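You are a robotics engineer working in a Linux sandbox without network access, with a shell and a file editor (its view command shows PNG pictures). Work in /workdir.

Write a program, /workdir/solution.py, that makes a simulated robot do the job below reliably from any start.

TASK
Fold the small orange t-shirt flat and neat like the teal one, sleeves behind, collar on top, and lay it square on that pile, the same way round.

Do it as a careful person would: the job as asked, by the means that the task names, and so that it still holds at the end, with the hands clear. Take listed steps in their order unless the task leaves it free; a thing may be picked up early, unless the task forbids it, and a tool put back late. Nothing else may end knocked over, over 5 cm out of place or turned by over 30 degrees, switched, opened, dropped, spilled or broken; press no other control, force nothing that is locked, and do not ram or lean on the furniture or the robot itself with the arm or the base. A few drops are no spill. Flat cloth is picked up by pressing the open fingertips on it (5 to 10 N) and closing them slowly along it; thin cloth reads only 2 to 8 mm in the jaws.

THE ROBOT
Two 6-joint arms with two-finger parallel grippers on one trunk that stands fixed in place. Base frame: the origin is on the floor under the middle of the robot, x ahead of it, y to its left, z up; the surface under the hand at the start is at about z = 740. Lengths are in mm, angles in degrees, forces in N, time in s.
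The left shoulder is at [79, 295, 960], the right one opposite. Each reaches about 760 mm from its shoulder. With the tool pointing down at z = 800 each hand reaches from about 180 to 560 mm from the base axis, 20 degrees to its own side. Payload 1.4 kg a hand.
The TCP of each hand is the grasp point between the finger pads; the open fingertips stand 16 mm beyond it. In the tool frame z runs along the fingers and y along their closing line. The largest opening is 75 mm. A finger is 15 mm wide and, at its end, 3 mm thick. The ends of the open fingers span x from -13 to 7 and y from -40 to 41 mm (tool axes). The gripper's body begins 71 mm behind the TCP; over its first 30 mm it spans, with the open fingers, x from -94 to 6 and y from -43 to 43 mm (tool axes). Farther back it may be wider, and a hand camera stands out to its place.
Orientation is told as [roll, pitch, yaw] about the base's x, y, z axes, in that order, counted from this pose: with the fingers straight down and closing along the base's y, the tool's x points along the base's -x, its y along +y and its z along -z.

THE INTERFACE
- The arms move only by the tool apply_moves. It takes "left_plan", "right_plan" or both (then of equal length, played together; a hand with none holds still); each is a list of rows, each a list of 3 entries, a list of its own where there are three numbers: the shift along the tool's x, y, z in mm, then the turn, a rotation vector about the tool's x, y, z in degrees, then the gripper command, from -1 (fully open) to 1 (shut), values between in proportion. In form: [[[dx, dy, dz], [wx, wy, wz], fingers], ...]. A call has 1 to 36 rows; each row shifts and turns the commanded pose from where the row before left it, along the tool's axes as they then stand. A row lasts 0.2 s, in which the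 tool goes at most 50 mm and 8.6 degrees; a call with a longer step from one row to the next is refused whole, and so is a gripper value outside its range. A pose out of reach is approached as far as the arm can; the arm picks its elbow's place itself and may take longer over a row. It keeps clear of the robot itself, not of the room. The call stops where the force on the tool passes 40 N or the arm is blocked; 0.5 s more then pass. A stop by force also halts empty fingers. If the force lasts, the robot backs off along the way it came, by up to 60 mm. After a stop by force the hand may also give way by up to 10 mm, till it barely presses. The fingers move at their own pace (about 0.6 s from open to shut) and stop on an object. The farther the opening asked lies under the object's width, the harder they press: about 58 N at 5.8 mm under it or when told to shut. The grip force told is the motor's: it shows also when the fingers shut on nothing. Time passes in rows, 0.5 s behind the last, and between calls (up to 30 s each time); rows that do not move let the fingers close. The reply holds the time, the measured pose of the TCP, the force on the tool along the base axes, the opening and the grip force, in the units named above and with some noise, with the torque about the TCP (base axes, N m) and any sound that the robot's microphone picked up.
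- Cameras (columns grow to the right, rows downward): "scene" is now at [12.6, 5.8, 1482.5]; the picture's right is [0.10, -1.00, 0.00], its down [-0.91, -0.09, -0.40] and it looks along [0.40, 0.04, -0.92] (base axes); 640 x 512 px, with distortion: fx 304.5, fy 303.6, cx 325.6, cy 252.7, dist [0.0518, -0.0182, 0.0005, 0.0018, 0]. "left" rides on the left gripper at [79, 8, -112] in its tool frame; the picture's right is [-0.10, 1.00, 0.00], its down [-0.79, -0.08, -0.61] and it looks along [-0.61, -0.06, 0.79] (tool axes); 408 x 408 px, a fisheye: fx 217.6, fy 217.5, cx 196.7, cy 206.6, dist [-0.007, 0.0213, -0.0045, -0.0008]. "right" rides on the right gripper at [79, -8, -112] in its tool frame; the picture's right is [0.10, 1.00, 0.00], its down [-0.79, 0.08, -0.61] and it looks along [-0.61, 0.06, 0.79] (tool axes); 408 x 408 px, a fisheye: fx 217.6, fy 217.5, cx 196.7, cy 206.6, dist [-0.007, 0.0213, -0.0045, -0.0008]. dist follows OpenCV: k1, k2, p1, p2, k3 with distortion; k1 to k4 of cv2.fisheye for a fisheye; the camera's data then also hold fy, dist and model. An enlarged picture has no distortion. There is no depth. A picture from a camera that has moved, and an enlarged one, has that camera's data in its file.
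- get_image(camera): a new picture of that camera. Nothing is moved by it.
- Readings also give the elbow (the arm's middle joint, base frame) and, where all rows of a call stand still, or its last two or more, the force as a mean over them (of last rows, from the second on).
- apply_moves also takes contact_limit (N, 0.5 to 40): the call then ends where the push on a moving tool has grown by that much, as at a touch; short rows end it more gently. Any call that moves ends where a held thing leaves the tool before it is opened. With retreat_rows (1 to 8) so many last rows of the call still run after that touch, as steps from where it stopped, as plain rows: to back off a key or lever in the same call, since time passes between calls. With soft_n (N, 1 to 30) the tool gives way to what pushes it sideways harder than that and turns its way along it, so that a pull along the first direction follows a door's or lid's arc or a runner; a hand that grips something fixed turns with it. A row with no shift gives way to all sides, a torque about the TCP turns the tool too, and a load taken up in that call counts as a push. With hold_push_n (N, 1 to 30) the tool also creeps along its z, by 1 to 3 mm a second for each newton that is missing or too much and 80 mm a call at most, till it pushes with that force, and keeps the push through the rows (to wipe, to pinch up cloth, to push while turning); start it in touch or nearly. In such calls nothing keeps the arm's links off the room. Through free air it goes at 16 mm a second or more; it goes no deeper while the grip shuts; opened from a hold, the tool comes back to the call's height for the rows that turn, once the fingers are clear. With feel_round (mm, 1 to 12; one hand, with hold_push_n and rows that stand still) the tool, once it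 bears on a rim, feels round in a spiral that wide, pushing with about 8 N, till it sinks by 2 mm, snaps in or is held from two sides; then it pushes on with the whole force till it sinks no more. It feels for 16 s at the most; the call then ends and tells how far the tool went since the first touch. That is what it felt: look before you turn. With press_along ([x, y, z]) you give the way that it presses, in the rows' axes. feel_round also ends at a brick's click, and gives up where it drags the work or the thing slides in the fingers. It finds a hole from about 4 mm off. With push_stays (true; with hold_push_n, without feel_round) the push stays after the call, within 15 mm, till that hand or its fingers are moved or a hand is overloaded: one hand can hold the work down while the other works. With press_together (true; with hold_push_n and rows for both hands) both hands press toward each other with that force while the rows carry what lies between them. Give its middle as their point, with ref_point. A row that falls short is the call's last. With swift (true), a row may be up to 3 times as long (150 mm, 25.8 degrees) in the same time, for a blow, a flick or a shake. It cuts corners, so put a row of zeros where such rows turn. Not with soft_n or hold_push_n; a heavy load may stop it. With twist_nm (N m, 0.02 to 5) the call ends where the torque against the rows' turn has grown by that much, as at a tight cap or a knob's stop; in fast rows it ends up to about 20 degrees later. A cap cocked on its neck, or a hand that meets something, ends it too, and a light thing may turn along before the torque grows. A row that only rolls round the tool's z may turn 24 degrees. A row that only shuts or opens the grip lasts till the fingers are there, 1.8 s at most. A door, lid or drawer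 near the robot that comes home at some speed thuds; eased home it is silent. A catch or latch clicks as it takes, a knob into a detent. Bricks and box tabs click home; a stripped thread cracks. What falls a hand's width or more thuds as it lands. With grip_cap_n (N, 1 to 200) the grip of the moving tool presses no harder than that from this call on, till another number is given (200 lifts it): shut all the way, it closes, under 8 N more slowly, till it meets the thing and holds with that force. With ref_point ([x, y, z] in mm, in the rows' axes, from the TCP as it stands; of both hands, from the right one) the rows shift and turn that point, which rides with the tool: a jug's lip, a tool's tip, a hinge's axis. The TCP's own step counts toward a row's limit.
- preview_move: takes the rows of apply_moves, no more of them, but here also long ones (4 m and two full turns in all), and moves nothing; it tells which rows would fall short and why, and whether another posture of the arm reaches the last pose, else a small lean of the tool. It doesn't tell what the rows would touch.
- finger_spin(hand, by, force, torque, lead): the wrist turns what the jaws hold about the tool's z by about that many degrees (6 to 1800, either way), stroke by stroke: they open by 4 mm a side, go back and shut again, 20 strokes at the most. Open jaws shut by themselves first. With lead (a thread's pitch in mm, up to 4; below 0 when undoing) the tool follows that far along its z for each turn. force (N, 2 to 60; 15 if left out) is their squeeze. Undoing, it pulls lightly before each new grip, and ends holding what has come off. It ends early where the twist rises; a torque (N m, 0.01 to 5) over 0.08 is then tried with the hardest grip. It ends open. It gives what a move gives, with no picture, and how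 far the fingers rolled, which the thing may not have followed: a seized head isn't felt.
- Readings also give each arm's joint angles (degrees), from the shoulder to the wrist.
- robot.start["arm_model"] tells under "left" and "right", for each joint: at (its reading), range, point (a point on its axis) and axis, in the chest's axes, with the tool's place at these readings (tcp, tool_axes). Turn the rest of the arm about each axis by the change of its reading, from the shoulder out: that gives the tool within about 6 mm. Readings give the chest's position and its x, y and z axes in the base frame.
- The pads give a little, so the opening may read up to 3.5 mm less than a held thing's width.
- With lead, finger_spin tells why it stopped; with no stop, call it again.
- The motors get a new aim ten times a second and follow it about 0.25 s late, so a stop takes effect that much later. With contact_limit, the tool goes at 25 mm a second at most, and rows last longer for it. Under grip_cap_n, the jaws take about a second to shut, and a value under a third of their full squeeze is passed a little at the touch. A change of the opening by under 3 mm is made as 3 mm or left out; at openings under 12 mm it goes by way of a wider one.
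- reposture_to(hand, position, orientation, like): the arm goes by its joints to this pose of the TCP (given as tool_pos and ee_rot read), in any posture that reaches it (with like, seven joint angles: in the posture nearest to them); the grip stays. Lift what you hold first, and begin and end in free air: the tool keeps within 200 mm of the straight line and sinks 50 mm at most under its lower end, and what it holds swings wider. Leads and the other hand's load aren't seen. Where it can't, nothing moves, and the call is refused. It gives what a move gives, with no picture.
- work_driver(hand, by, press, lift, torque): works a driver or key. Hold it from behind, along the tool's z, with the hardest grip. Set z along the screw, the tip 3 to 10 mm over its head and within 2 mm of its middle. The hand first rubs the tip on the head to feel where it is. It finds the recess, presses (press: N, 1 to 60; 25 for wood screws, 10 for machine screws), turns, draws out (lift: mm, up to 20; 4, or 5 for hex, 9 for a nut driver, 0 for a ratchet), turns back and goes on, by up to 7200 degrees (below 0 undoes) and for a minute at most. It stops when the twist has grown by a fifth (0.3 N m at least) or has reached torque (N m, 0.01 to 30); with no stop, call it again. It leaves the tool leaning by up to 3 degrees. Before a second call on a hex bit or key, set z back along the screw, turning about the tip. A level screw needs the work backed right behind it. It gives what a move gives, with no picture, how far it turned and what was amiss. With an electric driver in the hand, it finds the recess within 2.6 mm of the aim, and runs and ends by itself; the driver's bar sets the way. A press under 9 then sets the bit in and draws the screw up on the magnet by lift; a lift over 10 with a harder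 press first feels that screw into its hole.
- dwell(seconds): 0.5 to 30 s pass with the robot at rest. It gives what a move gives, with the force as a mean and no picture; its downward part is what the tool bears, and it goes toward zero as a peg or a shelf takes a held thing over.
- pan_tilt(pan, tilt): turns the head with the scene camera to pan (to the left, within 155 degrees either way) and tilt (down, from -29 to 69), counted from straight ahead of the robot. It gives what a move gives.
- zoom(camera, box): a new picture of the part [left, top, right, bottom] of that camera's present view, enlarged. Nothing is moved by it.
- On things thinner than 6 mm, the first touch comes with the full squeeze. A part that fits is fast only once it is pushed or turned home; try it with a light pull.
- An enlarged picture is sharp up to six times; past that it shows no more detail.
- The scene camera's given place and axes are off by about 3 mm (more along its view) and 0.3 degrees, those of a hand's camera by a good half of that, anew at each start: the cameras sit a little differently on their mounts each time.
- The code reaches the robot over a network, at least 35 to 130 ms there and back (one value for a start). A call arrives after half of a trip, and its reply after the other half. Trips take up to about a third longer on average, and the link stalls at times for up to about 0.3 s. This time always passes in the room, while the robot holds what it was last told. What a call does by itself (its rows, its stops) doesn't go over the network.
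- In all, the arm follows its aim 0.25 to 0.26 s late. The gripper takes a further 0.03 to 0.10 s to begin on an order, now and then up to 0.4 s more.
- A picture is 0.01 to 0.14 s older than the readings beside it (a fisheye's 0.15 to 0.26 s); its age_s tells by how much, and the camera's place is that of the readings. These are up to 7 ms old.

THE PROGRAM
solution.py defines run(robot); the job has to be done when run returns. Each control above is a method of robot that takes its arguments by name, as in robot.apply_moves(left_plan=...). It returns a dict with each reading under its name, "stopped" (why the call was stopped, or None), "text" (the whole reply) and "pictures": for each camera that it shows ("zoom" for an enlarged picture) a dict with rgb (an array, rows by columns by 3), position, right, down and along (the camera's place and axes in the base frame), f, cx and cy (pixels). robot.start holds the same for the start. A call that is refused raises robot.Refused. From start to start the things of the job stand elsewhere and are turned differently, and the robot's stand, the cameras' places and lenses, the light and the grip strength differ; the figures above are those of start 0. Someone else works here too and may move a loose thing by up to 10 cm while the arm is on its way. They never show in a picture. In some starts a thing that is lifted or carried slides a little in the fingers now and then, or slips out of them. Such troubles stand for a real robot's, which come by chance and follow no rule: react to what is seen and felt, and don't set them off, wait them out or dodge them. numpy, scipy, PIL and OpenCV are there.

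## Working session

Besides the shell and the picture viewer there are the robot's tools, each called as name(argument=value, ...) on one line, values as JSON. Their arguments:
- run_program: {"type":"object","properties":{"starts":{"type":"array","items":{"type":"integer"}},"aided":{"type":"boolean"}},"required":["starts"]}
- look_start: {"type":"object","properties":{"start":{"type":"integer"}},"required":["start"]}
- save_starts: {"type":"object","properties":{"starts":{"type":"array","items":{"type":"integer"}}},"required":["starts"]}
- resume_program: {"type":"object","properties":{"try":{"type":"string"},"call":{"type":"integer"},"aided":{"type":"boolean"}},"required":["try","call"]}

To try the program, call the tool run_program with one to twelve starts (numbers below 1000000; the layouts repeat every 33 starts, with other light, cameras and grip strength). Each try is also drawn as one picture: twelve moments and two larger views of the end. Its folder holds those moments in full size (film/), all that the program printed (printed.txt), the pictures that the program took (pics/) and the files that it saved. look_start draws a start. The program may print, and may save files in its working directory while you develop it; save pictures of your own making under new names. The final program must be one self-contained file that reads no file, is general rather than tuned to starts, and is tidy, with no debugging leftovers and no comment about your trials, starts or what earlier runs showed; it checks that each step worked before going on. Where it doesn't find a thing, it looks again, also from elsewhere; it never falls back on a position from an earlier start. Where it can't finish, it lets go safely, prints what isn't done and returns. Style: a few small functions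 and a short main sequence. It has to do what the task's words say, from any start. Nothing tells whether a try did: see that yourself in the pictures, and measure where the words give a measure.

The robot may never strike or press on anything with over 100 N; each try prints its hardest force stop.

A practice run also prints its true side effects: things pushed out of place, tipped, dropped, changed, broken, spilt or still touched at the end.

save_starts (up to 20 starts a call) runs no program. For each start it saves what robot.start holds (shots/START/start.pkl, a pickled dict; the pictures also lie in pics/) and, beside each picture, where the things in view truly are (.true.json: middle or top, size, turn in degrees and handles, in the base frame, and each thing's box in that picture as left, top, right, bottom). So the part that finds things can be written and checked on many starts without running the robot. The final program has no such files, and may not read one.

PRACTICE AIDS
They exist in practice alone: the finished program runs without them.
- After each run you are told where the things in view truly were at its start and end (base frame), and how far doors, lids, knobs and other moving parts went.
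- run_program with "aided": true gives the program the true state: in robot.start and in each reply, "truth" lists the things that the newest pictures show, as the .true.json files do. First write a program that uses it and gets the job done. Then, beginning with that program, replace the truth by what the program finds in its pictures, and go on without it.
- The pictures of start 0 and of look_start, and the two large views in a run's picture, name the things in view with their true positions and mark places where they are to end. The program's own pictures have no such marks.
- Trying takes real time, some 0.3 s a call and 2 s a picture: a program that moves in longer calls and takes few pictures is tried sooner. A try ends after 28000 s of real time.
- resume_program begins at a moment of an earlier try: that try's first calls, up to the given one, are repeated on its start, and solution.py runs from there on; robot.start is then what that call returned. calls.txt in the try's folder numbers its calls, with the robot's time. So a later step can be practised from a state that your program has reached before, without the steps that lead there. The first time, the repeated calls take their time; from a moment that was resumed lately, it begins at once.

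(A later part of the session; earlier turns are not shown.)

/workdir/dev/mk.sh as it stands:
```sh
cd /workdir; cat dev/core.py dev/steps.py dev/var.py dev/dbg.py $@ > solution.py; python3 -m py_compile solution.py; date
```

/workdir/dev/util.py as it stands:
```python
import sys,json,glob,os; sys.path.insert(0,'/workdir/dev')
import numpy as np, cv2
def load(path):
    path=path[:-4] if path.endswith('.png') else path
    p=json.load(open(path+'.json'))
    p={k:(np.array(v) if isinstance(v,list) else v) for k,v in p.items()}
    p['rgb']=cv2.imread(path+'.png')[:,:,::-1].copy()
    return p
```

```bash
cd /workdir; cat > dev/var.py <<'EOF'

VAR = {n: dict(collar=dict(skew=(k, k))) for n, k in {147: 30, 157: 50, 137: 30, 156: 50, 149: 30, 164: 50, 145: 30, 138: 50, 140: 30, 142: 50, 144: 30, 152: 50}.items()}
EOF
bash dev/mk.sh; cat dev/res.py; cat dev/laid.py; cat dev/pk.py; cat dev/side.py
```

```text
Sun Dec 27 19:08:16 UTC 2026
# usage: res.py run [pattern]: short logs
import sys,glob,re
pat=sys.argv[2] if len(sys.argv)>2 else r"^(\{|frame|packet|LAID|Not|  |strays|teal|orange)"
for d in sorted(glob.glob(f'/workdir/runs/{sys.argv[1]}_start*'),key=lambda d:int(d.split('start')[-1])):
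    print('==',d.split('start')[-1])
    for l in open(d+'/log.txt'):
        l=l.rstrip()
        if l.startswith('lifted') and 'lifted' not in pat: print('   w',re.findall(r'w([\d.]+)',l), l.split(' t=')[0][7:])
        elif re.search(pat,l): print(re.sub(r' +',' ',l.replace(' 740.',''))[:150])
# usage: laid.py out run starts : packet before the carry, during the crossing, and as laid
from util import *
from core import *
import re
out,run=sys.argv[1],sys.argv[2]
size=int(sys.argv[4]) if len(sys.argv)>4 else 310
def view(f,h,tag):
    p=load(f)
    d=p['along']; d=d+p['right']*(p['rgb'].shape[1]/2-p['cx'])/p['f']+p['down']*(p['rgb'].shape[0]/2-p['cy'])/p['f']; c=p['position']+d*(740+h-p['position'][2])/d[2]
    o=outline(p,'orange',c,330,h,2.0)
    if o is None: return np.zeros((size,size,3),np.uint8)
    (cx,cy),_,a=cv2.minAreaRect(o.astype(np.float32)); a=(a+45)%90-45
    F=Frame((cx,cy),a); half=155
    g=np.linspace(half,-half,size); s,v=np.meshgrid(g,g,indexing='ij')
    P=F.origin+s[...,None]*F.s+v[...,None]*F.v+h*UP
    uv=project(p,P).astype(np.float32)
    im=cv2.remap(p['rgb'],uv[...,0],uv[...,1],cv2.INTER_LINEAR)[...,::-1].copy()
    k=size/2/half
    cv2.rectangle(im,(int(size/2-94.5*k),int(size/2-114.5*k)),(int(size/2+94.5*k),int(size/2+114.5*k)),(255,0,0),1)
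    cv2.putText(im,tag,(3,14),0,0.45,(0,0,0),1,cv2.LINE_AA)
    return im
tiles=[]
for s in sys.argv[3].split(','):
    fs=sorted(glob.glob(f'/workdir/runs/{run}_start{s}/pics/*_zoom.png'))
    info=[]
    for f in fs:
        p=load(f)
        o=outline(p,'orange',(430,-200),520,14,4.0)
        info.append(None if o is None else (o.mean(0),np.ptp(o,axis=0),cv2.contourArea(o.astype(np.float32))))
    pk=[i for i,x in enumerate(info) if x and x[1].max()<290 and abs(x[0][1])<70 and x[2]>30000]
    ld=[i for i,x in enumerate(info) if x and x[1].max()<360 and x[0][1]<-200 and x[2]>38000 and x[0][0]>330 and pk and i>pk[-1]]
    col=[view(fs[pk[-1]],14,s+' packet') if pk else None, view(fs[ld[0]],60,s+' laid') if ld else None, view(fs[-1],60,s+' end')]
    tiles.append(np.vstack([c if c is not None else np.zeros((size,size,3),np.uint8) for c in col]))
cv2.imwrite(f'/workdir/dev/{out}.png',np.hstack(tiles))
# usage: pk.py out run starts size cols : the packet as it lies on the table (first zoom that shows it)
from util import *
from core import *
out,run=sys.argv[1],sys.argv[2]; size=int(sys.argv[4]); cols=int(sys.argv[5])
tiles=[]
for s in sys.argv[3].split(','):
    for f in sorted(glob.glob(f'/workdir/runs/{run}_start{s}/pics/*_zoom.png')):
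        p=load(f); o=outline(p,'orange',(450,0),330,14,3.0)
        if o is None: continue
        e=np.ptp(o,axis=0); c=(o.max(0)+o.min(0))/2
        if 170<e[0]<300 and 140<e[1]<260 and abs(c[1])<70:
            uv=project(p,[[c[0]+i,c[1]+j,754] for i in(-1,1) for j in (-1,1)]*1)
            d=project(p,np.c_[o,np.full(len(o),754)])
            if d.min()<3 or (d.max(0)>np.array(p['rgb'].shape[1::-1])-4).any(): continue
            g=np.linspace(145,-145,size); x,y=np.meshgrid(c[0]+g,c[1]+g,indexing='ij')
            uv=project(p,np.dstack([x,y,np.full_like(x,754)])).astype(np.float32)
            im=cv2.remap(p['rgb'],uv[...,0],uv[...,1],cv2.INTER_CUBIC)[...,::-1].copy()
            cv2.putText(im,'%s %s'%(s,e.round()),(3,14),0,0.45,(0,0,0),1,cv2.LINE_AA); tiles.append(im); break
while len(tiles)%cols: tiles.append(np.zeros_like(tiles[0]))
cv2.imwrite(f'/workdir/dev/{out}.png',np.vstack([np.hstack(tiles[i:i+cols]) for i in range(0,len(tiles),cols)]))
# usage: side.py out run starts : the side views of the laid shirt
from util import *
from core import *
rows=[]
for s in sys.argv[3].split(','):
    d=f'/workdir/runs/{sys.argv[2]}_start{s}/pics/'
    row=[]
    for h in ('right','left'):
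        c=[f for f in sorted(glob.glob(d+f'*_{h}.png')) if abs(json.load(open(f[:-3]+'json'))['along'][2])<0.35 and json.load(open(f[:-3]+'json'))['position'][2]>810]
        if not c: row.append(np.zeros((240,600,3),np.uint8)); continue
        p=load(c[-1]); a=p['along']*[1,1,0]; a/=np.linalg.norm(a); a=turn(UP,25 if h=='right' else -25)@a; r=np.cross(a,UP)
        u,w=np.meshgrid(np.linspace(-150,150,600),np.linspace(110,-10,240))
        P=p['position']*[1,1,0]+a*255+u[...,None]*r+(740+w)[...,None]*UP
        uv=project(p,P).astype(np.float32)
        im=cv2.remap(p['rgb'],uv[...,0],uv[...,1],cv2.INTER_CUBIC)[...,::-1].copy()
        cv2.putText(im,s+h,(3,14),0,0.45,(255,0,0),1,cv2.LINE_AA); row.append(im)
    rows.append(np.hstack(row))
cv2.imwrite(f'/workdir/dev/{sys.argv[1]}.png',np.vstack(rows))
```

run_program(starts=[147,157,137,156,149,164,145,138,140,142,144,152])

```text
start 147: the program ran to its end; ended at 325 s after 219 calls; force stops 0; side effects: none; picture: runs/051_start147/film.png
truly, at the start (base frame, mm): small orange t-shirt middle [520.0, 131.0, 742.0], its own corners (two of the hem, then the upper outer ends) [[713.0, 340.0, 742.0], [781.0, 14.0, 742.0], [459.0, -140.0, 743.0], [357.0, 354.0, 743.0]], the middle of its top edge [321.0, 89.0, 742.0], 100% lying open
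truly, at the end (base frame, mm): small orange t-shirt middle [340.0, 19.0, 755.0], its own corners (two of the hem, then the upper outer ends) [[250.0, -22.0, 759.0], [250.0, 19.0, 755.0], [318.0, -37.0, 763.0], [388.0, -23.0, 749.0]], the middle of its top edge [225.0, 31.0, 738.0], 26% lying open

start 157: the program ran to its end; ended at 459 s after 345 calls; force stops 0; side effects: none; picture: runs/051_start157/film.png
truly, at the start (base frame, mm): small orange t-shirt middle [511.0, -51.0, 742.0], its own corners (two of the hem, then the upper outer ends) [[764.0, 81.0, 742.0], [717.0, -249.0, 742.0], [362.0, -285.0, 743.0], [433.0, 215.0, 743.0]], the middle of its top edge [310.0, -23.0, 742.0], 100% lying open; folded teal t-shirt middle [558.0, -482.0, 771.0], turned 110.0 degrees; folded yellow t-shirt middle [545.0, -480.0, 750.0], turned 107.0 degrees
truly, at the end (base frame, mm): small orange t-shirt middle [356.0, -26.0, 754.0], its own corners (two of the hem, then the upper outer ends) [[287.0, -162.0, 742.0], [266.0, -3.0, 755.0], [344.0, -42.0, 751.0], [357.0, -7.0, 753.0]], the middle of its top edge [246.0, -16.0, 742.0], 28% lying open

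start 137: the program ran to its end; ended at 310 s after 205 calls; force stops 0; side effects: none; picture: runs/051_start137/film.png
truly, at the start (base frame, mm): small orange t-shirt middle [420.0, -47.0, 742.0], its own corners (two of the hem, then the upper outer ends) [[676.0, 78.0, 742.0], [620.0, -250.0, 742.0], [265.0, -277.0, 743.0], [349.0, 221.0, 743.0]], the middle of its top edge [220.0, -13.0, 742.0], 100% lying open; folded teal t-shirt middle [420.0, -565.0, 771.0], turned 110.0 degrees; folded yellow t-shirt middle [407.0, -564.0, 750.0], turned 107.0 degrees
truly, at the end (base frame, mm): small orange t-shirt middle [421.0, -570.0, 794.0], its own corners (two of the hem, then the upper outer ends) [[330.0, -618.0, 797.0], [311.0, -555.0, 793.0], [416.0, -578.0, 799.0], [395.0, -589.0, 787.0]], the middle of its top edge [314.0, -569.0, 800.0], 28% lying open; folded teal t-shirt middle [410.0, -564.0, 771.0], turned 103.0 degrees; folded yellow t-shirt middle [393.0, -568.0, 750.0], turned 103.0 degrees

start 156: the program ran to its end; ended at 312 s after 219 calls; force stops 0; side effects: none; picture: runs/051_start156/film.png
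truly, at the start (base frame, mm): small orange t-shirt middle [487.0, -34.0, 742.0], its own corners (two of the hem, then the upper outer ends) [[698.0, 158.0, 742.0], [736.0, -173.0, 742.0], [401.0, -298.0, 743.0], [344.0, 204.0, 743.0]], the middle of its top edge [285.0, -57.0, 742.0], 100% lying open; folded teal t-shirt middle [428.0, -560.0, 771.0], turned 85.0 degrees; folded yellow t-shirt middle [418.0, -547.0, 750.0], turned 83.0 degrees
truly, at the end (base frame, mm): small orange t-shirt middle [440.0, -579.0, 791.0], its own corners (two of the hem, then the upper outer ends) [[333.0, -644.0, 784.0], [324.0, -568.0, 795.0], [436.0, -567.0, 802.0], [465.0, -628.0, 790.0]], the middle of its top edge [344.0, -549.0, 792.0], 28% lying open; folded teal t-shirt middle [427.0, -542.0, 771.0], turned 89.0 degrees; folded yellow t-shirt middle [415.0, -540.0, 750.0], turned 87.0 degrees

start 149: the program ran to its end; ended at 318 s after 236 calls; force stops 0; side effects: none; picture: runs/051_start149/film.png
truly, at the start (base frame, mm): small orange t-shirt middle [404.0, -49.0, 742.0], its own corners (two of the hem, then the upper outer ends) [[613.0, 145.0, 742.0], [654.0, -186.0, 742.0], [321.0, -313.0, 743.0], [259.0, 187.0, 743.0]], the middle of its top edge [203.0, -74.0, 742.0], 100% lying open; folded teal t-shirt middle [371.0, -511.0, 771.0], turned 79.0 degrees; folded yellow t-shirt middle [363.0, -497.0, 750.0], turned 76.0 degrees
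truly, at the end (base frame, mm): small orange t-shirt middle [374.0, -504.0, 796.0], its own corners (two of the hem, then the upper outer ends) [[262.0, -538.0, 792.0], [270.0, -477.0, 795.0], [368.0, -496.0, 795.0], [362.0, -485.0, 790.0]], the middle of its top edge [276.0, -489.0, 794.0], 26% lying open; folded teal t-shirt middle [381.0, -506.0, 771.0], turned 82.0 degrees; folded yellow t-shirt middle [368.0, -494.0, 750.0], turned 81.0 degrees

start 164: the program ran to its end; ended at 373 s after 283 calls; force stops 1, the hardest at 40 N; side effects: none; picture: runs/051_start164/film.png
truly, at the start (base frame, mm): small orange t-shirt middle [429.0, -59.0, 742.0], its own corners (two of the hem, then the upper outer ends) [[671.0, 92.0, 742.0], [649.0, -240.0, 742.0], [298.0, -303.0, 743.0], [331.0, 201.0, 743.0]], the middle of its top edge [227.0, -45.0, 742.0], 100% lying open; folded teal t-shirt middle [307.0, -510.0, 771.0], turned 87.0 degrees; folded yellow t-shirt middle [298.0, -498.0, 750.0], turned 84.0 degrees
truly, at the end (base frame, mm): small orange t-shirt middle [340.0, -507.0, 795.0], its own corners (two of the hem, then the upper outer ends) [[231.0, -553.0, 798.0], [228.0, -496.0, 803.0], [345.0, -519.0, 799.0], [369.0, -510.0, 786.0]], the middle of its top edge [240.0, -509.0, 797.0], 27% lying open; folded teal t-shirt middle [335.0, -497.0, 771.0], turned 92.0 degrees; folded yellow t-shirt middle [320.0, -498.0, 750.0], turned 93.0 degrees

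start 145: the program ran to its end; ended at 288 s after 204 calls; force stops 0; side effects: none; picture: runs/051_start145/film.png
truly, at the start (base frame, mm): small orange t-shirt middle [447.0, 23.0, 742.0], its own corners (two of the hem, then the upper outer ends) [[723.0, 98.0, 742.0], [606.0, -214.0, 742.0], [251.0, -173.0, 743.0], [428.0, 300.0, 743.0]], the middle of its top edge [257.0, 94.0, 742.0], 100% lying open; folded teal t-shirt middle [311.0, -457.0, 771.0], turned 95.0 degrees; folded yellow t-shirt middle [297.0, -453.0, 750.0], turned 92.0 degrees
truly, at the end (base frame, mm): small orange t-shirt middle [346.0, -480.0, 794.0], its own corners (two of the hem, then the upper outer ends) [[253.0, -518.0, 796.0], [248.0, -474.0, 798.0], [343.0, -498.0, 786.0], [372.0, -557.0, 788.0]], the middle of its top edge [240.0, -468.0, 801.0], 27% lying open; folded teal t-shirt middle [347.0, -461.0, 771.0], turned 97.0 degrees; folded yellow t-shirt middle [325.0, -466.0, 750.0], turned 93.0 degrees

start 138: the program ran to its end; ended at 349 s after 248 calls; force stops 0; side effects: none; picture: runs/051_start138/film.png
truly, at the start (base frame, mm): small orange t-shirt middle [498.0, 158.0, 742.0], its own corners (two of the hem, then the upper outer ends) [[737.0, 314.0, 742.0], [722.0, -18.0, 742.0], [372.0, -89.0, 743.0], [394.0, 415.0, 743.0]], the middle of its top edge [295.0, 167.0, 742.0], 100% lying open; folded teal t-shirt middle [442.0, -287.0, 771.0], turned 61.0 degrees; folded yellow t-shirt middle [438.0, -280.0, 750.0], turned 58.0 degrees
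truly, at the end (base frame, mm): small orange t-shirt middle [445.0, -290.0, 795.0], its own corners (two of the hem, then the upper outer ends) [[348.0, -300.0, 795.0], [344.0, -260.0, 792.0], [404.0, -334.0, 796.0], [473.0, -301.0, 787.0]], the middle of its top edge [342.0, -254.0, 796.0], 26% lying open

start 140: the program ran to its end; ended at 335 s after 235 calls; force stops 0; side effects: none; picture: runs/051_start140/film.png
truly, at the start (base frame, mm): small orange t-shirt middle [501.0, 36.0, 742.0], its own corners (two of the hem, then the upper outer ends) [[752.0, 170.0, 742.0], [709.0, -160.0, 742.0], [354.0, -200.0, 743.0], [420.0, 301.0, 743.0]], the middle of its top edge [300.0, 62.0, 742.0], 100% lying open; folded teal t-shirt middle [410.0, -393.0, 771.0], turned 109.0 degrees; folded yellow t-shirt middle [397.0, -392.0, 750.0], turned 106.0 degrees
truly, at the end (base frame, mm): small orange t-shirt middle [411.0, -380.0, 796.0], its own corners (two of the hem, then the upper outer ends) [[337.0, -477.0, 802.0], [300.0, -360.0, 788.0], [398.0, -403.0, 792.0], [449.0, -385.0, 786.0]], the middle of its top edge [314.0, -398.0, 793.0], 27% lying open; folded teal t-shirt middle [419.0, -381.0, 771.0], turned 112.0 degrees; folded yellow t-shirt middle [400.0, -383.0, 750.0], turned 110.0 degrees

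start 142: the program ran to its end; ended at 29 s after 23 calls; force stops 0; side effects: none; picture: runs/051_start142/film.png
truly, at the start (base frame, mm): small orange t-shirt middle [464.0, -58.0, 742.0], its own corners (two of the hem, then the upper outer ends) [[702.0, 99.0, 742.0], [689.0, -233.0, 742.0], [339.0, -306.0, 743.0], [359.0, 199.0, 743.0]], the middle of its top edge [261.0, -50.0, 742.0], 100% lying open; folded teal t-shirt middle [470.0, -477.0, 771.0], turned 103.0 degrees; folded yellow t-shirt middle [456.0, -478.0, 750.0], turned 100.0 degrees
truly, at the end (base frame, mm): small orange t-shirt middle [470.0, 38.0, 745.0], its own corners (two of the hem, then the upper outer ends) [[674.0, -136.0, 742.0], [344.0, -176.0, 742.0], [227.0, -1.0, 742.0], [665.0, 234.0, 742.0]], the middle of its top edge [400.0, 201.0, 742.0], 91% lying open; folded teal t-shirt middle [470.0, -477.0, 771.0], turned 103.0 degrees; folded yellow t-shirt middle [456.0, -478.0, 750.0], turned 100.0 degrees

start 144: the program ran to its end; ended at 319 s after 218 calls; force stops 0; side effects: none; picture: runs/051_start144/film.png
truly, at the start (base frame, mm): small orange t-shirt middle [500.0, -60.0, 742.0], its own corners (two of the hem, then the upper outer ends) [[721.0, 121.0, 742.0], [741.0, -212.0, 742.0], [401.0, -318.0, 743.0], [370.0, 185.0, 743.0]], the middle of its top edge [297.0, -72.0, 742.0], 100% lying open; folded teal t-shirt middle [430.0, -481.0, 771.0], turned 119.0 degrees; folded yellow t-shirt middle [418.0, -475.0, 750.0], turned 116.0 degrees
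truly, at the end (base frame, mm): small orange t-shirt middle [456.0, -490.0, 795.0], its own corners (two of the hem, then the upper outer ends) [[375.0, -578.0, 795.0], [349.0, -529.0, 797.0], [431.0, -509.0, 800.0], [498.0, -490.0, 790.0]], the middle of its top edge [366.0, -533.0, 794.0], 28% lying open; folded teal t-shirt middle [446.0, -472.0, 771.0], turned 125.0 degrees; folded yellow t-shirt middle [438.0, -477.0, 750.0], turned 123.0 degrees

start 152: the program ran to its end; ended at 355 s after 273 calls; force stops 0; side effects: none; picture: runs/051_start152/film.png
truly, at the start (base frame, mm): small orange t-shirt middle [489.0, 126.0, 742.0], its own corners (two of the hem, then the upper outer ends) [[758.0, 222.0, 742.0], [666.0, -98.0, 742.0], [309.0, -85.0, 743.0], [448.0, 400.0, 743.0]], the middle of its top edge [294.0, 181.0, 742.0], 100% lying open; folded teal t-shirt middle [469.0, -318.0, 771.0], turned 91.0 degrees; folded yellow t-shirt middle [459.0, -310.0, 750.0], turned 88.0 degrees
truly, at the end (base frame, mm): small orange t-shirt middle [475.0, -297.0, 795.0], its own corners (two of the hem, then the upper outer ends) [[362.0, -330.0, 792.0], [376.0, -261.0, 793.0], [445.0, -309.0, 790.0], [440.0, -258.0, 791.0]], the middle of its top edge [376.0, -286.0, 788.0], 25% lying open
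```

```bash
cd /workdir/dev; python3 res.py 051
```

```text
== 137
{'collar': {'skew': (30, 30)}}
frame [654. -86.] 170.3 gap 1.1 v+ [165. 165.] v- [-165. -165.] ext [ -1. -257.] [450. 258.]
frame [ 497. -166.] 89.7 gap 2.8 v+ [166. 164.] v- [-164. -163.] ext [ 3. -258.] [446. 256.]
   w ['1.9', '1.9'] [-5.2 -3.7]
frame [ 476. -171.] 88.6 gap 3.7 v+ [86. 78.] v- [-167. -160.] ext [ -1. -253.] [445. 87.]
 !! off left [270. 171. 730.] [ 34. -11. 13.] ["left joints allow a turn about the tool's z of: [130.0, -110.0]", "right joints allow a turn about the
frame [ 333. -177.] 92.0 gap 3.4 v+ [88. 78.] v- [-166. -162.] ext [ -1. -254.] [447. 88.]
   w ['3.1', '3.6'] [-3.5 -3.1]
frame [ 345. -179.] 90.3 gap 3.5 v+ [87. 80.] v- [-86. -81.] ext [ 2. -86.] [443. 88.]
frame [222. 15.] -1.4 gap 3.9 v+ [84. 79.] v- [-83. -79.] ext [ 2. -85.] [446. 85.]
   w ['3.1', '2.6'] [-3.5 -3.1]
teal [ 419. -565. ] 18.5 [219. 194.] goal [ 390. -270.] -8
teal [ 405. -288. ] -12.3 [220. 183.] goal [ 390. -270.] -8
teal [ 401. -299. ] -9.8 [220. 184.] goal [ 390. -270.] -8
teal [ 399. -282. ] -10.8 [220. 183.] goal [ 390. -270.] -8
packet [329. 21.] 1.3 [229. 190.]
   w ['3.9', '4.9'] [-3.5 -3.1]
LAID [1. 5.] -1.7 [228. 203.] [-112. -98.] [112. 104.]
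orange [ 401. -277. ] -12.4 [228. 203.] goal [ 418. -559.] 17
orange [ 410. -564. ] 9.2 [225. 202.] goal [ 418. -559.] 17
== 138
{'collar': {'skew': (50, 50)}}
frame [728. 153.] 177.7 gap 0.9 v+ [165. 166.] v- [-165. -165.] ext [ -1. -259.] [450. 259.]
frame [ 499. -101.] 91.8 gap 2.7 v+ [166. 164.] v- [-163. -163.] ext [ 1. -258.] [448. 256.]
   w ['0.0', '3.5'] [-1.6 -9.1]
frame [ 483. -118.] 91.3 gap 2.8 v+ [165. 164.] v- [-163. -162.] ext [ 1. -256.] [449. 244.]
   w ['0.0', '3.5'] [-1.3 -9.2]
frame [ 470. -123.] 90.8 gap 2.8 v+ [164. 164.] v- [-163. -162.] ext [ 2. -256.] [448. 246.]
frame [ 487. -113.] 89.7 gap 4.1 v+ [163. 162.] v- [-158. -159.] ext [ 2. -253.] [450. 245.]
   w ['3.8', '3.5'] [-0.9 -9.1]
frame [ 470. -114.] 89.2 gap 3.0 v+ [81. 84.] v- [-166. -161.] ext [ -1. -255.] [446. 84.]
 !! off left [271. 235. 729.] [36. -8. 13.] ["left joints allow a turn about the tool's z of: [130.0, -120.0]", "right joints allow a turn about the t
frame [ 328. -112.] 91.2 gap 2.4 v+ [84. 82.] v- [-166. -162.] ext [ -1. -255.] [448. 84.]
   w ['2.7', '3.8'] [-0.  -9.6]
frame [ 338. -116.] 90.9 gap 3.5 v+ [87. 82.] v- [-86. -82.] ext [ 2. -86.] [445. 87.]
frame [228. 9.] 0.1 gap 3.9 v+ [84. 80.] v- [-83. -80.] ext [ 2. -85.] [445. 84.]
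   w ['3.5', '2.7'] [-0.  -9.6]
teal [ 439. -291. ] -27.8 [219. 181.] goal [ 450. -230.] -4
teal [ 459. -246. ] -17.6 [219. 181.] goal [ 450. -230.] -4
teal [ 451. -267. ] -12.0 [219. 182.] goal [ 450. -230.] -4
teal [ 455. -243. ] -6.5 [219. 183.] goal [ 450. -230.] -4
packet [329. 12.] 8.3 [232. 178.]
   w ['1.9', '3.8'] [-0.  -9.6]
LAID [-7. 1.] 0.0 [229. 196.] [-122. -99.] [107. 97.]
orange [ 448. -242. ] -6.5 [229. 196.] goal [ 433. -287.] -28
orange [ 436. -290. ] -11.4 [229. 195.] goal [ 433. -287.] -28
== 140
{'collar': {'skew': (30, 30)}}
frame [732. 1.] 172.3 gap 1.0 v+ [165. 166.] v- [-165. -165.] ext [ -1. -258.] [450. 258.]
frame [ 512. -172.] 91.7 gap 2.9 v+ [167. 162.] v- [-163. -162.] ext [ 3. -258.] [448. 255.]
   w ['1.8', '2.2'] [-3.9  8.3]
frame [ 481. -169.] 89.2 gap 4.6 v+ [81. 75.] v- [-163. -158.] ext [ -1. -252.] [447. 82.]
frame [ 331. -178.] 90.6 gap 4.3 v+ [82. 75.] v- [-163. -159.] ext [ -0. -252.] [447. 83.]
   w ['0.0', '3.6'] [-2.7  5.6]
frame [ 336. -183.] 88.5 gap 5.6 v+ [77. 74.] v- [-159. -160.] ext [ -0. -247.] [447. 82.]
   w ['0.0', '3.7'] [-0.9  5. ]
frame [ 344. -185.] 87.0 gap 5.7 v+ [78. 74.] v- [-156. -161.] ext [ -0. -249.] [446. 82.]
   w ['2.3', '3.7'] [-0.2  4.4]
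frame [ 360. -186.] 86.3 gap 3.9 v+ [93. 81.] v- [-86. -85.] ext [ 3. -90.] [439. 92.]
frame [221. 7.] -0.2 gap 3.4 v+ [87. 81.] v- [-84. -85.] ext [ 3. -85.] [444. 86.]
   w ['1.4', '3.1'] [-0.2  4.4]
teal [ 408. -389. ] 17.9 [219. 189.] goal [ 390. -310.] 8
teal [ 389. -310. ] 7.2 [219. 186.] goal [ 390. -310.] 8
packet [326. 1.] 0.6 [220. 180.]
   w ['5.2', '4.2'] [-0.2  4.4]
LAID [-6. 5.] -0.5 [221. 194.] [-116. -91.] [105. 103.]
orange [ 382. -306. ] 6.6 [221. 194.] goal [ 400. -386.] 17
orange [ 400. -379. ] 20.9 [217. 198.] goal [ 400. -386.] 17
== 142
{'collar': {'skew': (50, 50)}}
frame [703. -65.] 177.6 gap 1.0 v+ [166. 166.] v- [-166. -166.] ext [ -3. -258.] [451. 258.]
frame [ 594. -188.] 115.5 gap 17.1 v+ [ 26. 256.] v- [-107. -171.] ext [ 12. -263.] [450. 249.]
Not done: the shirt does not lie as it should for the next fold
== 144
{'collar': {'skew': (30, 30)}}
frame [732. -43.] -176.5 gap 0.9 v+ [166. 166.] v- [-166. -166.] ext [ -1. -259.] [450. 259.]
frame [ 505. -171.] 92.3 gap 1.9 v+ [166. 165.] v- [-165. -164.] ext [ 0. -258.] [448. 257.]
   w ['1.7', '3.2'] [-0.4 -4.3]
frame [ 488. -184.] 91.9 gap 3.9 v+ [83. 79.] v- [-159. -160.] ext [ -0. -255.] [449. 83.]
 !! off left [271. 173. 729.] [ 33. -13. 14.] ["left joints allow a turn about the tool's z of: [130.0, -120.0]", "right joints allow a turn about the
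frame [ 325. -176.] 90.4 gap 3.0 v+ [83. 80.] v- [-163. -161.] ext [ -1. -254.] [450. 83.]
   w ['2.9', '3.5'] [ 0.4 -3.6]
frame [ 336. -177.] 89.4 gap 3.3 v+ [87. 82.] v- [-87. -82.] ext [ -0. -86.] [445. 87.]
frame [225. 4.] 0.6 gap 3.4 v+ [86. 82.] v- [-86. -80.] ext [ 3. -86.] [447. 85.]
   w ['3.2', '2.9'] [ 0.4 -3.6]
teal [ 429. -481. ] 28.1 [220. 192.] goal [ 390. -310.] 4
teal [ 411. -325. ] -4.2 [219. 186.] goal [ 390. -310.] 4
teal [ 407. -337. ] -1.6 [220. 186.] goal [ 390. -310.] 4
teal [ 406. -309. ] 3.3 [220. 187.] goal [ 390. -310.] 4
packet [337. 1.] 2.0 [231. 187.]
   w ['0.0', '4.1'] [ 0.4 -3.6]
teal [ 406. -309. ] 3.3 [220. 187.] goal [ 390. -310.] 4
packet [340. 3.] -1.2 [225. 190.]
   w ['2.0', '2.3'] [ 0.4 -3.6]
LAID [-6. -7.] 0.6 [230. 201.] [-121. -108.] [108. 94.]
orange [ 400. -316. ] 4.0 [230. 202.] goal [ 426. -490.] 29
orange [ 451. -496. ] 36.5 [221. 209.] goal [ 426. -490.] 29
== 145
{'collar': {'skew': (30, 30)}}
frame [665. -62.] 159.8 gap 0.9 v+ [165. 166.] v- [-166. -165.] ext [ -2. -258.] [450. 259.]
frame [ 506. -176.] 92.5 gap 2.2 v+ [166. 164.] v- [-165. -162.] ext [ 1. -257.] [448. 256.]
   w ['1.8', '2.8'] [-4.1  5.9]
frame [ 479. -179.] 91.3 gap 3.4 v+ [81. 81.] v- [-162. -161.] ext [ 1. -255.] [448. 83.]
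 !! off left [273. 174. 729.] [ 33. -13. 13.] ["left joints allow a turn about the tool's z of: [130.0, -120.0]", "right joints allow a turn about the
frame [ 325. -178.] 89.6 gap 3.2 v+ [82. 80.] v- [-165. -160.] ext [ -1. -253.] [448. 82.]
   w ['2.6', '3.6'] [-2.2  5.4]
frame [ 343. -181.] 90.0 gap 2.5 v+ [88. 84.] v- [-86. -85.] ext [ 3. -86.] [444. 88.]
frame [217. 2.] 1.1 gap 2.7 v+ [87. 84.] v- [-89. -83.] ext [ 2. -89.] [446. 87.]
   w ['3.2', '2.2'] [-2.2  5.4]
teal [ 309. -456. ] 4.3 [220. 190.] goal [ 390. -250.] -16
teal [ 400. -246. ] -11.9 [220. 183.] goal [ 390. -250.] -16
packet [321. 2.] 2.6 [229. 189.]
   w ['2.0', '6.0'] [-2.2  5.4]
LAID [-3. 3.] -1.4 [225. 203.] [-114. -97.] [109. 107.]
orange [ 397. -243. ] -13.3 [225. 203.] goal [ 306. -453.] 3
orange [ 352. -454. ] 8.1 [218. 215.] goal [ 306. -453.] 3
orange [ 335. -418. ] 6.3 [219. 212.] goal [ 306. -453.] 3
orange [ 336. -474. ] 4.3 [219. 214.] goal [ 306. -453.] 3
== 147
{'collar': {'skew': (30, 30)}}
frame [754. 183.] -168.2 gap 3.1 v+ [168. 168.] v- [-168. -168.] ext [ -7. -262.] [454. 263.]
 !! off right [362. -28. 725.] [28. 16. 17.] ["left joints allow a turn about the tool's z of: [70.0, -160.0]", "right joints allow a turn about the t
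frame [ 509. -152.] 92.1 gap 1.9 v+ [169. 167.] v- [-166. -166.] ext [ -1. -263.] [449. 259.]
   w ['3.1', '3.4'] [-5.8 -8.8]
frame [ 484. -170.] 91.2 gap 4.0 v+ [82. 80.] v- [-157. -158.] ext [ -2. -256.] [450. 82.]
 !! off right [ 277. -116. 731.] [30. 17. 13.] ["left joints allow a turn about the tool's z of: [130.0, -120.0]", "right joints allow a turn about th
frame [ 326. -174.] 90.3 gap 3.9 v+ [83. 78.] v- [-159. -158.] ext [ -1. -255.] [451. 82.]
   w ['3.1', '3.4'] [-5.7 -8.4]
frame [ 339. -175.] 89.9 gap 3.4 v+ [88. 81.] v- [-87. -82.] ext [ -4. -88.] [448. 87.]
frame [226. 11.] -1.1 gap 3.5 v+ [85. 79.] v- [-84. -81.] ext [ -1. -85.] [451. 85.]
   w ['3.7', '2.4'] [-5.7 -8.4]
teal [ 551. -350. ] 10.7 [224. 191.] goal [ 490. -260.] 20
teal [ 520. -262. ] 15.0 [224. 189.] goal [ 490. -260.] 20
teal [ 520. -274. ] 14.6 [224. 190.] goal [ 490. -260.] 20
teal [ 515. -261. ] 15.2 [224. 189.] goal [ 490. -260.] 20
teal [ 516. -271. ] 14.3 [224. 190.] goal [ 490. -260.] 20
teal [ 513. -262. ] 14.8 [224. 189.] goal [ 490. -260.] 20
teal [ 513. -272. ] 14.4 [223. 189.] goal [ 490. -260.] 20
teal [ 508. -262. ] 14.3 [224. 189.] goal [ 550. -350.] 11
teal [ 537. -358. ] 9.6 [224. 191.] goal [ 550. -350.] 11
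Not done: the pile could not be pushed into place
== 149
{'collar': {'skew': (30, 30)}}
frame [630. -18.] -173.2 gap 1.2 v+ [165. 165.] v- [-165. -165.] ext [ -1. -259.] [449. 258.]
frame [ 506. -183.] 94.0 gap 2.4 v+ [166. 164.] v- [-164. -164.] ext [ 2. -256.] [448. 255.]
   w ['2.0', '3.7'] [3.6 4.3]
frame [ 488. -183.] 91.8 gap 5.4 v+ [72. 78.] v- [-163. -158.] ext [ -2. -248.] [448. 82.]
frame [ 332. -181.] 90.7 gap 5.1 v+ [74. 78.] v- [-162. -158.] ext [ -2. -249.] [449. 81.]
   w ['0.0', '3.4'] [5.  0.7]
frame [ 340. -187.] 88.9 gap 6.3 v+ [64. 75.] v- [-162. -161.] ext [ -4. -248.] [447. 82.]
   w ['0.0', '3.4'] [ 6.4 -0.6]
frame [ 350. -189.] 86.9 gap 6.3 v+ [66. 76.] v- [-162. -160.] ext [ -3. -249.] [447. 81.]
frame [ 336. -179.] 90.9 gap 5.3 v+ [73. 77.] v- [-162. -159.] ext [ -3. -249.] [448. 81.]
   w ['3.4', '2.0'] [ 6.4 -0.5]
frame [ 353. -175.] 91.0 gap 3.5 v+ [86. 82.] v- [-86. -83.] ext [ -1. -94.] [444. 86.]
frame [230. -5.] 3.3 gap 4.2 v+ [86. 83.] v- [-89. -81.] ext [ 3. -89.] [441. 86.]
   w ['3.1', '2.4'] [ 6.4 -0.5]
teal [ 367. -504. ] -12.0 [219. 187.] goal [ 390. -300.] 0
teal [ 393. -297. ] -2.7 [219. 184.] goal [ 390. -300.] 0
packet [339. 4.] 11.6 [220. 188.]
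   w ['3.1', '4.4'] [ 6.4 -0.5]
LAID [-8. -1.] 1.0 [221. 192.] [-118. -96.] [104. 95.]
orange [ 386. -298. ] -1.7 [221. 192.] goal [ 359. -504.] -11
orange [ 365. -498. ] -8.3 [221. 195.] goal [ 359. -504.] -11
== 152
{'collar': {'skew': (50, 50)}}
frame [710. 60.] 164.0 gap 1.0 v+ [165. 166.] v- [-166. -165.] ext [ -2. -258.] [451. 259.]
frame [ 516. -173.] 94.2 gap 2.6 v+ [167. 161.] v- [-164. -162.] ext [ 2. -257.] [449. 254.]
   w ['1.7', '2.7'] [1.9 6.4]
frame [ 494. -172.] 91.5 gap 5.2 v+ [75. 78.] v- [-163. -157.] ext [ -1. -251.] [446. 82.]
 !! off left [270. 175. 732.] [ 35. -15. 12.] ["left joints allow a turn about the tool's z of: [130.0, -120.0]", "right joints allow a turn about the
frame [ 332. -179.] 91.4 gap 4.8 v+ [76. 78.] v- [-163. -157.] ext [ -2. -250.] [448. 82.]
   w ['0.0', '3.6'] [3.1 4.8]
frame [ 341. -183.] 90.4 gap 6.5 v+ [67. 75.] v- [-162. -160.] ext [ -2. -238.] [446. 83.]
   w ['0.6', '3.8'] [3.1 3.6]
frame [ 344. -183.] 88.5 gap 6.4 v+ [67. 75.] v- [-162. -161.] ext [ -2. -243.] [447. 83.]
   w ['2.9', '2.1'] [2.9 2.8]
frame [ 376. -185.] 91.5 gap 3.6 v+ [89. 84.] v- [-93. -82.] ext [ 2. -94.] [444. 88.]
frame [228. 0.] 1.8 gap 4.0 v+ [89. 83.] v- [-93. -81.] ext [ 3. -94.] [441. 88.]
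   w ['0.6', '2.7'] [2.9 2.8]
frame [238. 6.] 0.9 gap 5.0 v+ [87. 86.] v- [-95. -79.] ext [ 2. -95.] [437. 88.]
   w ['1.9', '0.0'] [2.9 2.8]
frame [248. 11.] -0.0 gap 5.2 v+ [88. 86.] v- [-94. -80.] ext [ 3. -95.] [432. 89.]
   w ['2.9', '2.1'] [2.9 2.8]
teal [ 469. -316. ] 0.8 [220. 187.] goal [ 460. -250.] 8
teal [ 459. -254. ] 6.7 [221. 186.] goal [ 460. -250.] 8
packet [350. 10.] 8.2 [223. 190.]
   w ['3.8', '4.6'] [2.9 2.8]
LAID [ 8. 12.] -5.9 [222. 199.] [-109. -82.] [125. 123.]
orange [ 466. -241. ] 0.8 [222. 199.] goal [ 477. -304.] -5
orange [ 469. -295. ] -7.2 [225. 198.] goal [ 477. -304.] -5
== 156
{'collar': {'skew': (50, 50)}}
frame [714. -11.] -173.4 gap 1.6 v+ [165. 165.] v- [-164. -165.] ext [ 0. -257.] [448. 257.]
frame [ 514. -180.] 94.1 gap 3.2 v+ [164. 164.] v- [-164. -163.] ext [ 3. -255.] [447. 254.]
   w ['1.8', '3.6'] [ 1.8 -0.3]
frame [ 501. -182.] 94.4 gap 4.4 v+ [81. 83.] v- [-165. -160.] ext [ -0. -254.] [446. 83.]
 !! off left [274. 173. 729.] [ 33. -12. 14.] ["left joints allow a turn about the tool's z of: [130.0, -120.0]", "right joints allow a turn about the
frame [ 331. -176.] 90.4 gap 3.4 v+ [84. 81.] v- [-165. -161.] ext [ -0. -254.] [447. 84.]
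   w ['1.8', '3.6'] [3.3 2. ]
frame [ 340. -173.] 88.8 gap 3.9 v+ [89. 86.] v- [-90. -86.] ext [ 1. -90.] [442. 89.]
frame [224. -2.] 2.0 gap 4.0 v+ [89. 85.] v- [-92. -84.] ext [ 2. -91.] [442. 89.]
   w ['3.1', '1.8'] [3.3 2. ]
 stopped: stopped in row 5 (right hand): the held thing left the tool; the commanded pose is now the measured one []
frame [247. -1.] 9.1 gap 4.6 v+ [89. 86.] v- [-93. -84.] ext [ 2. -93.] [439. 89.]
 stopped: None ['right hand out of reach, approached as far as the arm can: row 2 (row 2: the arm would meet the other arm; short by 18.0 mm and 0.0 d
frame [221. 3.] -0.5 gap 4.1 v+ [90. 86.] v- [-91. -84.] ext [ 3. -90.] [440. 89.]
   w ['3.1', '2.3'] [3.3 2. ]
teal [ 425. -558. ] -5.5 [219. 190.] goal [ 420. -290.] 8
teal [ 426. -300. ] 5.6 [219. 186.] goal [ 420. -290.] 8
packet [330. 10.] 4.1 [218. 197.]
   w ['3.9', '4.4'] [3.3 2. ]
LAID [-4. 8.] -0.7 [230. 224.] [-118. -107.] [111. 117.]
orange [ 421. -292. ] 4.8 [230. 224.] goal [ 422. -549.] -6
orange [ 420. -565. ] -5.6 [233. 216.] goal [ 422. -549.] -6
== 157
{'collar': {'skew': (50, 50)}}
frame [734. -86.] 171.5 gap 1.0 v+ [165. 166.] v- [-166. -166.] ext [ -1. -259.] [449. 259.]
frame [ 508. -190.] 92.1 gap 2.8 v+ [167. 162.] v- [-163. -161.] ext [ 2. -257.] [449. 254.]
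   w ['0.0', '3.4'] [8.9 9.7]
frame [ 505. -184.] 91.5 gap 3.4 v+ [163. 165.] v- [-162. -161.] ext [ 2. -256.] [449. 244.]
   w ['0.0', '3.1'] [8.9 8.4]
frame [ 494. -189.] 91.2 gap 3.7 v+ [161. 165.] v- [-160. -161.] ext [ 2. -256.] [448. 244.]
   w ['3.1', '3.1'] [9.  8.5]
frame [ 476. -190.] 88.7 gap 6.9 v+ [78. 79.] v- [-162. -151.] ext [ -5. -242.] [447. 83.]
 !! off left [272. 177. 730.] [ 34. -16. 13.] ["left joints allow a turn about the tool's z of: [130.0, -120.0]", "right joints allow a turn about the
frame [ 337. -181.] 94.0 gap 5.7 v+ [82. 73.] v- [-160. -158.] ext [ -3. -254.] [449. 82.]
   w ['0.0', '3.7'] [8.1 7.9]
frame [ 349. -182.] 95.3 gap 7.3 v+ [83. 70.] v- [-152. -163.] ext [ 1. -247.] [447. 82.]
   w ['1.0', '3.7'] [8.3 7.4]
frame [ 361. -186.] 95.5 gap 7.3 v+ [83. 71.] v- [-148. -163.] ext [ 1. -248.] [448. 82.]
   w ['3.4', '3.7'] [8.  6.8]
frame [ 372. -185.] 93.4 gap 4.5 v+ [90. 84.] v- [-101. -81.] ext [ -2. -106.] [444. 89.]
frame [226. -7.] 2.9 gap 7.0 v+ [91. 84.] v- [-121. -78.] ext [ 1. -130.] [442. 90.]
   w ['1.7', '3.4'] [8.  6.8]
teal [ 553. -473. ] 18.7 [219. 191.] goal [ 480. -260.] 20
teal [ 495. -251. ] 14.1 [219. 186.] goal [ 480. -260.] 20
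packet [319. -17.] 16.7 [241. 228.]
   w ['0.0', '5.8'] [8.  6.8]
teal [ 495. -251. ] 14.1 [219. 186.] goal [ 480. -260.] 20
packet [329. -19.] 14.5 [242. 230.]
   w ['0.0', '5.8'] [8.  6.8]
teal [ 495. -251. ] 14.2 [219. 186.] goal [ 480. -260.] 20
packet [336. -23.] 13.1 [241. 231.]
   w ['0.0', '5.4'] [8.  6.8]
teal [ 495. -251. ] 14.2 [219. 186.] goal [ 480. -260.] 20
packet [340. -25.] 11.2 [241. 231.]
   w ['0.0', '2.7'] [8.  6.8]
teal [ 495. -251. ] 14.1 [219. 186.] goal [ 553. -473.] 19
teal [ 536. -460. ] 18.1 [219. 190.] goal [ 553. -473.] 19
Not done: the folded shirt is not on the pile
== 164
{'collar': {'skew': (50, 50)}}
frame [657. -76.] 176.3 gap 0.9 v+ [166. 166.] v- [-166. -166.] ext [ -2. -259.] [450. 259.]
frame [ 514. -181.] 96.4 gap 4.0 v+ [168. 164.] v- [-162. -166.] ext [ 6. -258.] [446. 256.]
   w ['0.0', '3.5'] [ 1.7 -3.4]
frame [ 499. -188.] 95.6 gap 2.5 v+ [164. 165.] v- [-163. -165.] ext [ 1. -258.] [448. 255.]
   w ['0.0', '3.8'] [ 1.8 -4.1]
frame [ 478. -195.] 94.4 gap 2.6 v+ [157. 167.] v- [-162. -163.] ext [ 1. -257.] [449. 255.]
frame [ 490. -178.] 90.1 gap 3.4 v+ [161. 163.] v- [-162. -159.] ext [ 2. -254.] [449. 253.]
   w ['2.0', '3.8'] [ 2.4 -4. ]
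frame [ 474. -181.] 88.8 gap 3.1 v+ [81. 83.] v- [-164. -162.] ext [ -3. -254.] [447. 83.]
frame [ 336. -176.] 91.5 gap 2.7 v+ [84. 82.] v- [-164. -162.] ext [ -3. -254.] [449. 84.]
   w ['2.6', '3.5'] [ 2.7 -2.5]
frame [ 346. -177.] 91.1 gap 3.4 v+ [89. 82.] v- [-89. -81.] ext [ 0. -89.] [448. 88.]
 !! off left [585. -3. 731.] [25. -4. 32.] ["left joints allow a turn about the tool's z of: [70.0, -150.0]", "right joints allow a turn about the too
frame [228. 4.] 0.2 gap 3.9 v+ [87. 82.] v- [-89. -80.] ext [ 3. -90.] [445. 86.]
   w ['2.6', '2.9'] [ 2.7 -2.5]
teal [ 304. -516. ] -3.9 [221. 192.] goal [ 390. -250.] -16
 stopped: stopped in row 3 (right hand): the force on the tool passed its limit at 40 N (the readings are from after the stop); th []
teal [ 304. -516. ] -3.9 [221. 192.] goal [ 390. -250.] -16
teal [ 375. -259. ] -18.8 [221. 183.] goal [ 390. -250.] -16
packet [334. 9.] 8.5 [228. 179.]
   w ['2.0', '5.5'] [ 2.7 -2.5]
LAID [-5. -9.] 5.6 [227. 190.] [-125. -108.] [110. 84.]
orange [ 367. -266. ] -13.3 [227. 190.] goal [ 299. -525.] 2
orange [ 341. -540. ] 9.8 [221. 200.] goal [ 299. -525.] 2
orange [ 327. -512. ] 8.1 [221. 197.] goal [ 299. -525.] 2
```

```bash
cd /workdir/dev; python3 laid.py a 051 137,156,149,164,145 330; python3 laid.py b 051 138,140,144,152,157,147 300
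```

```text
(no output)
```

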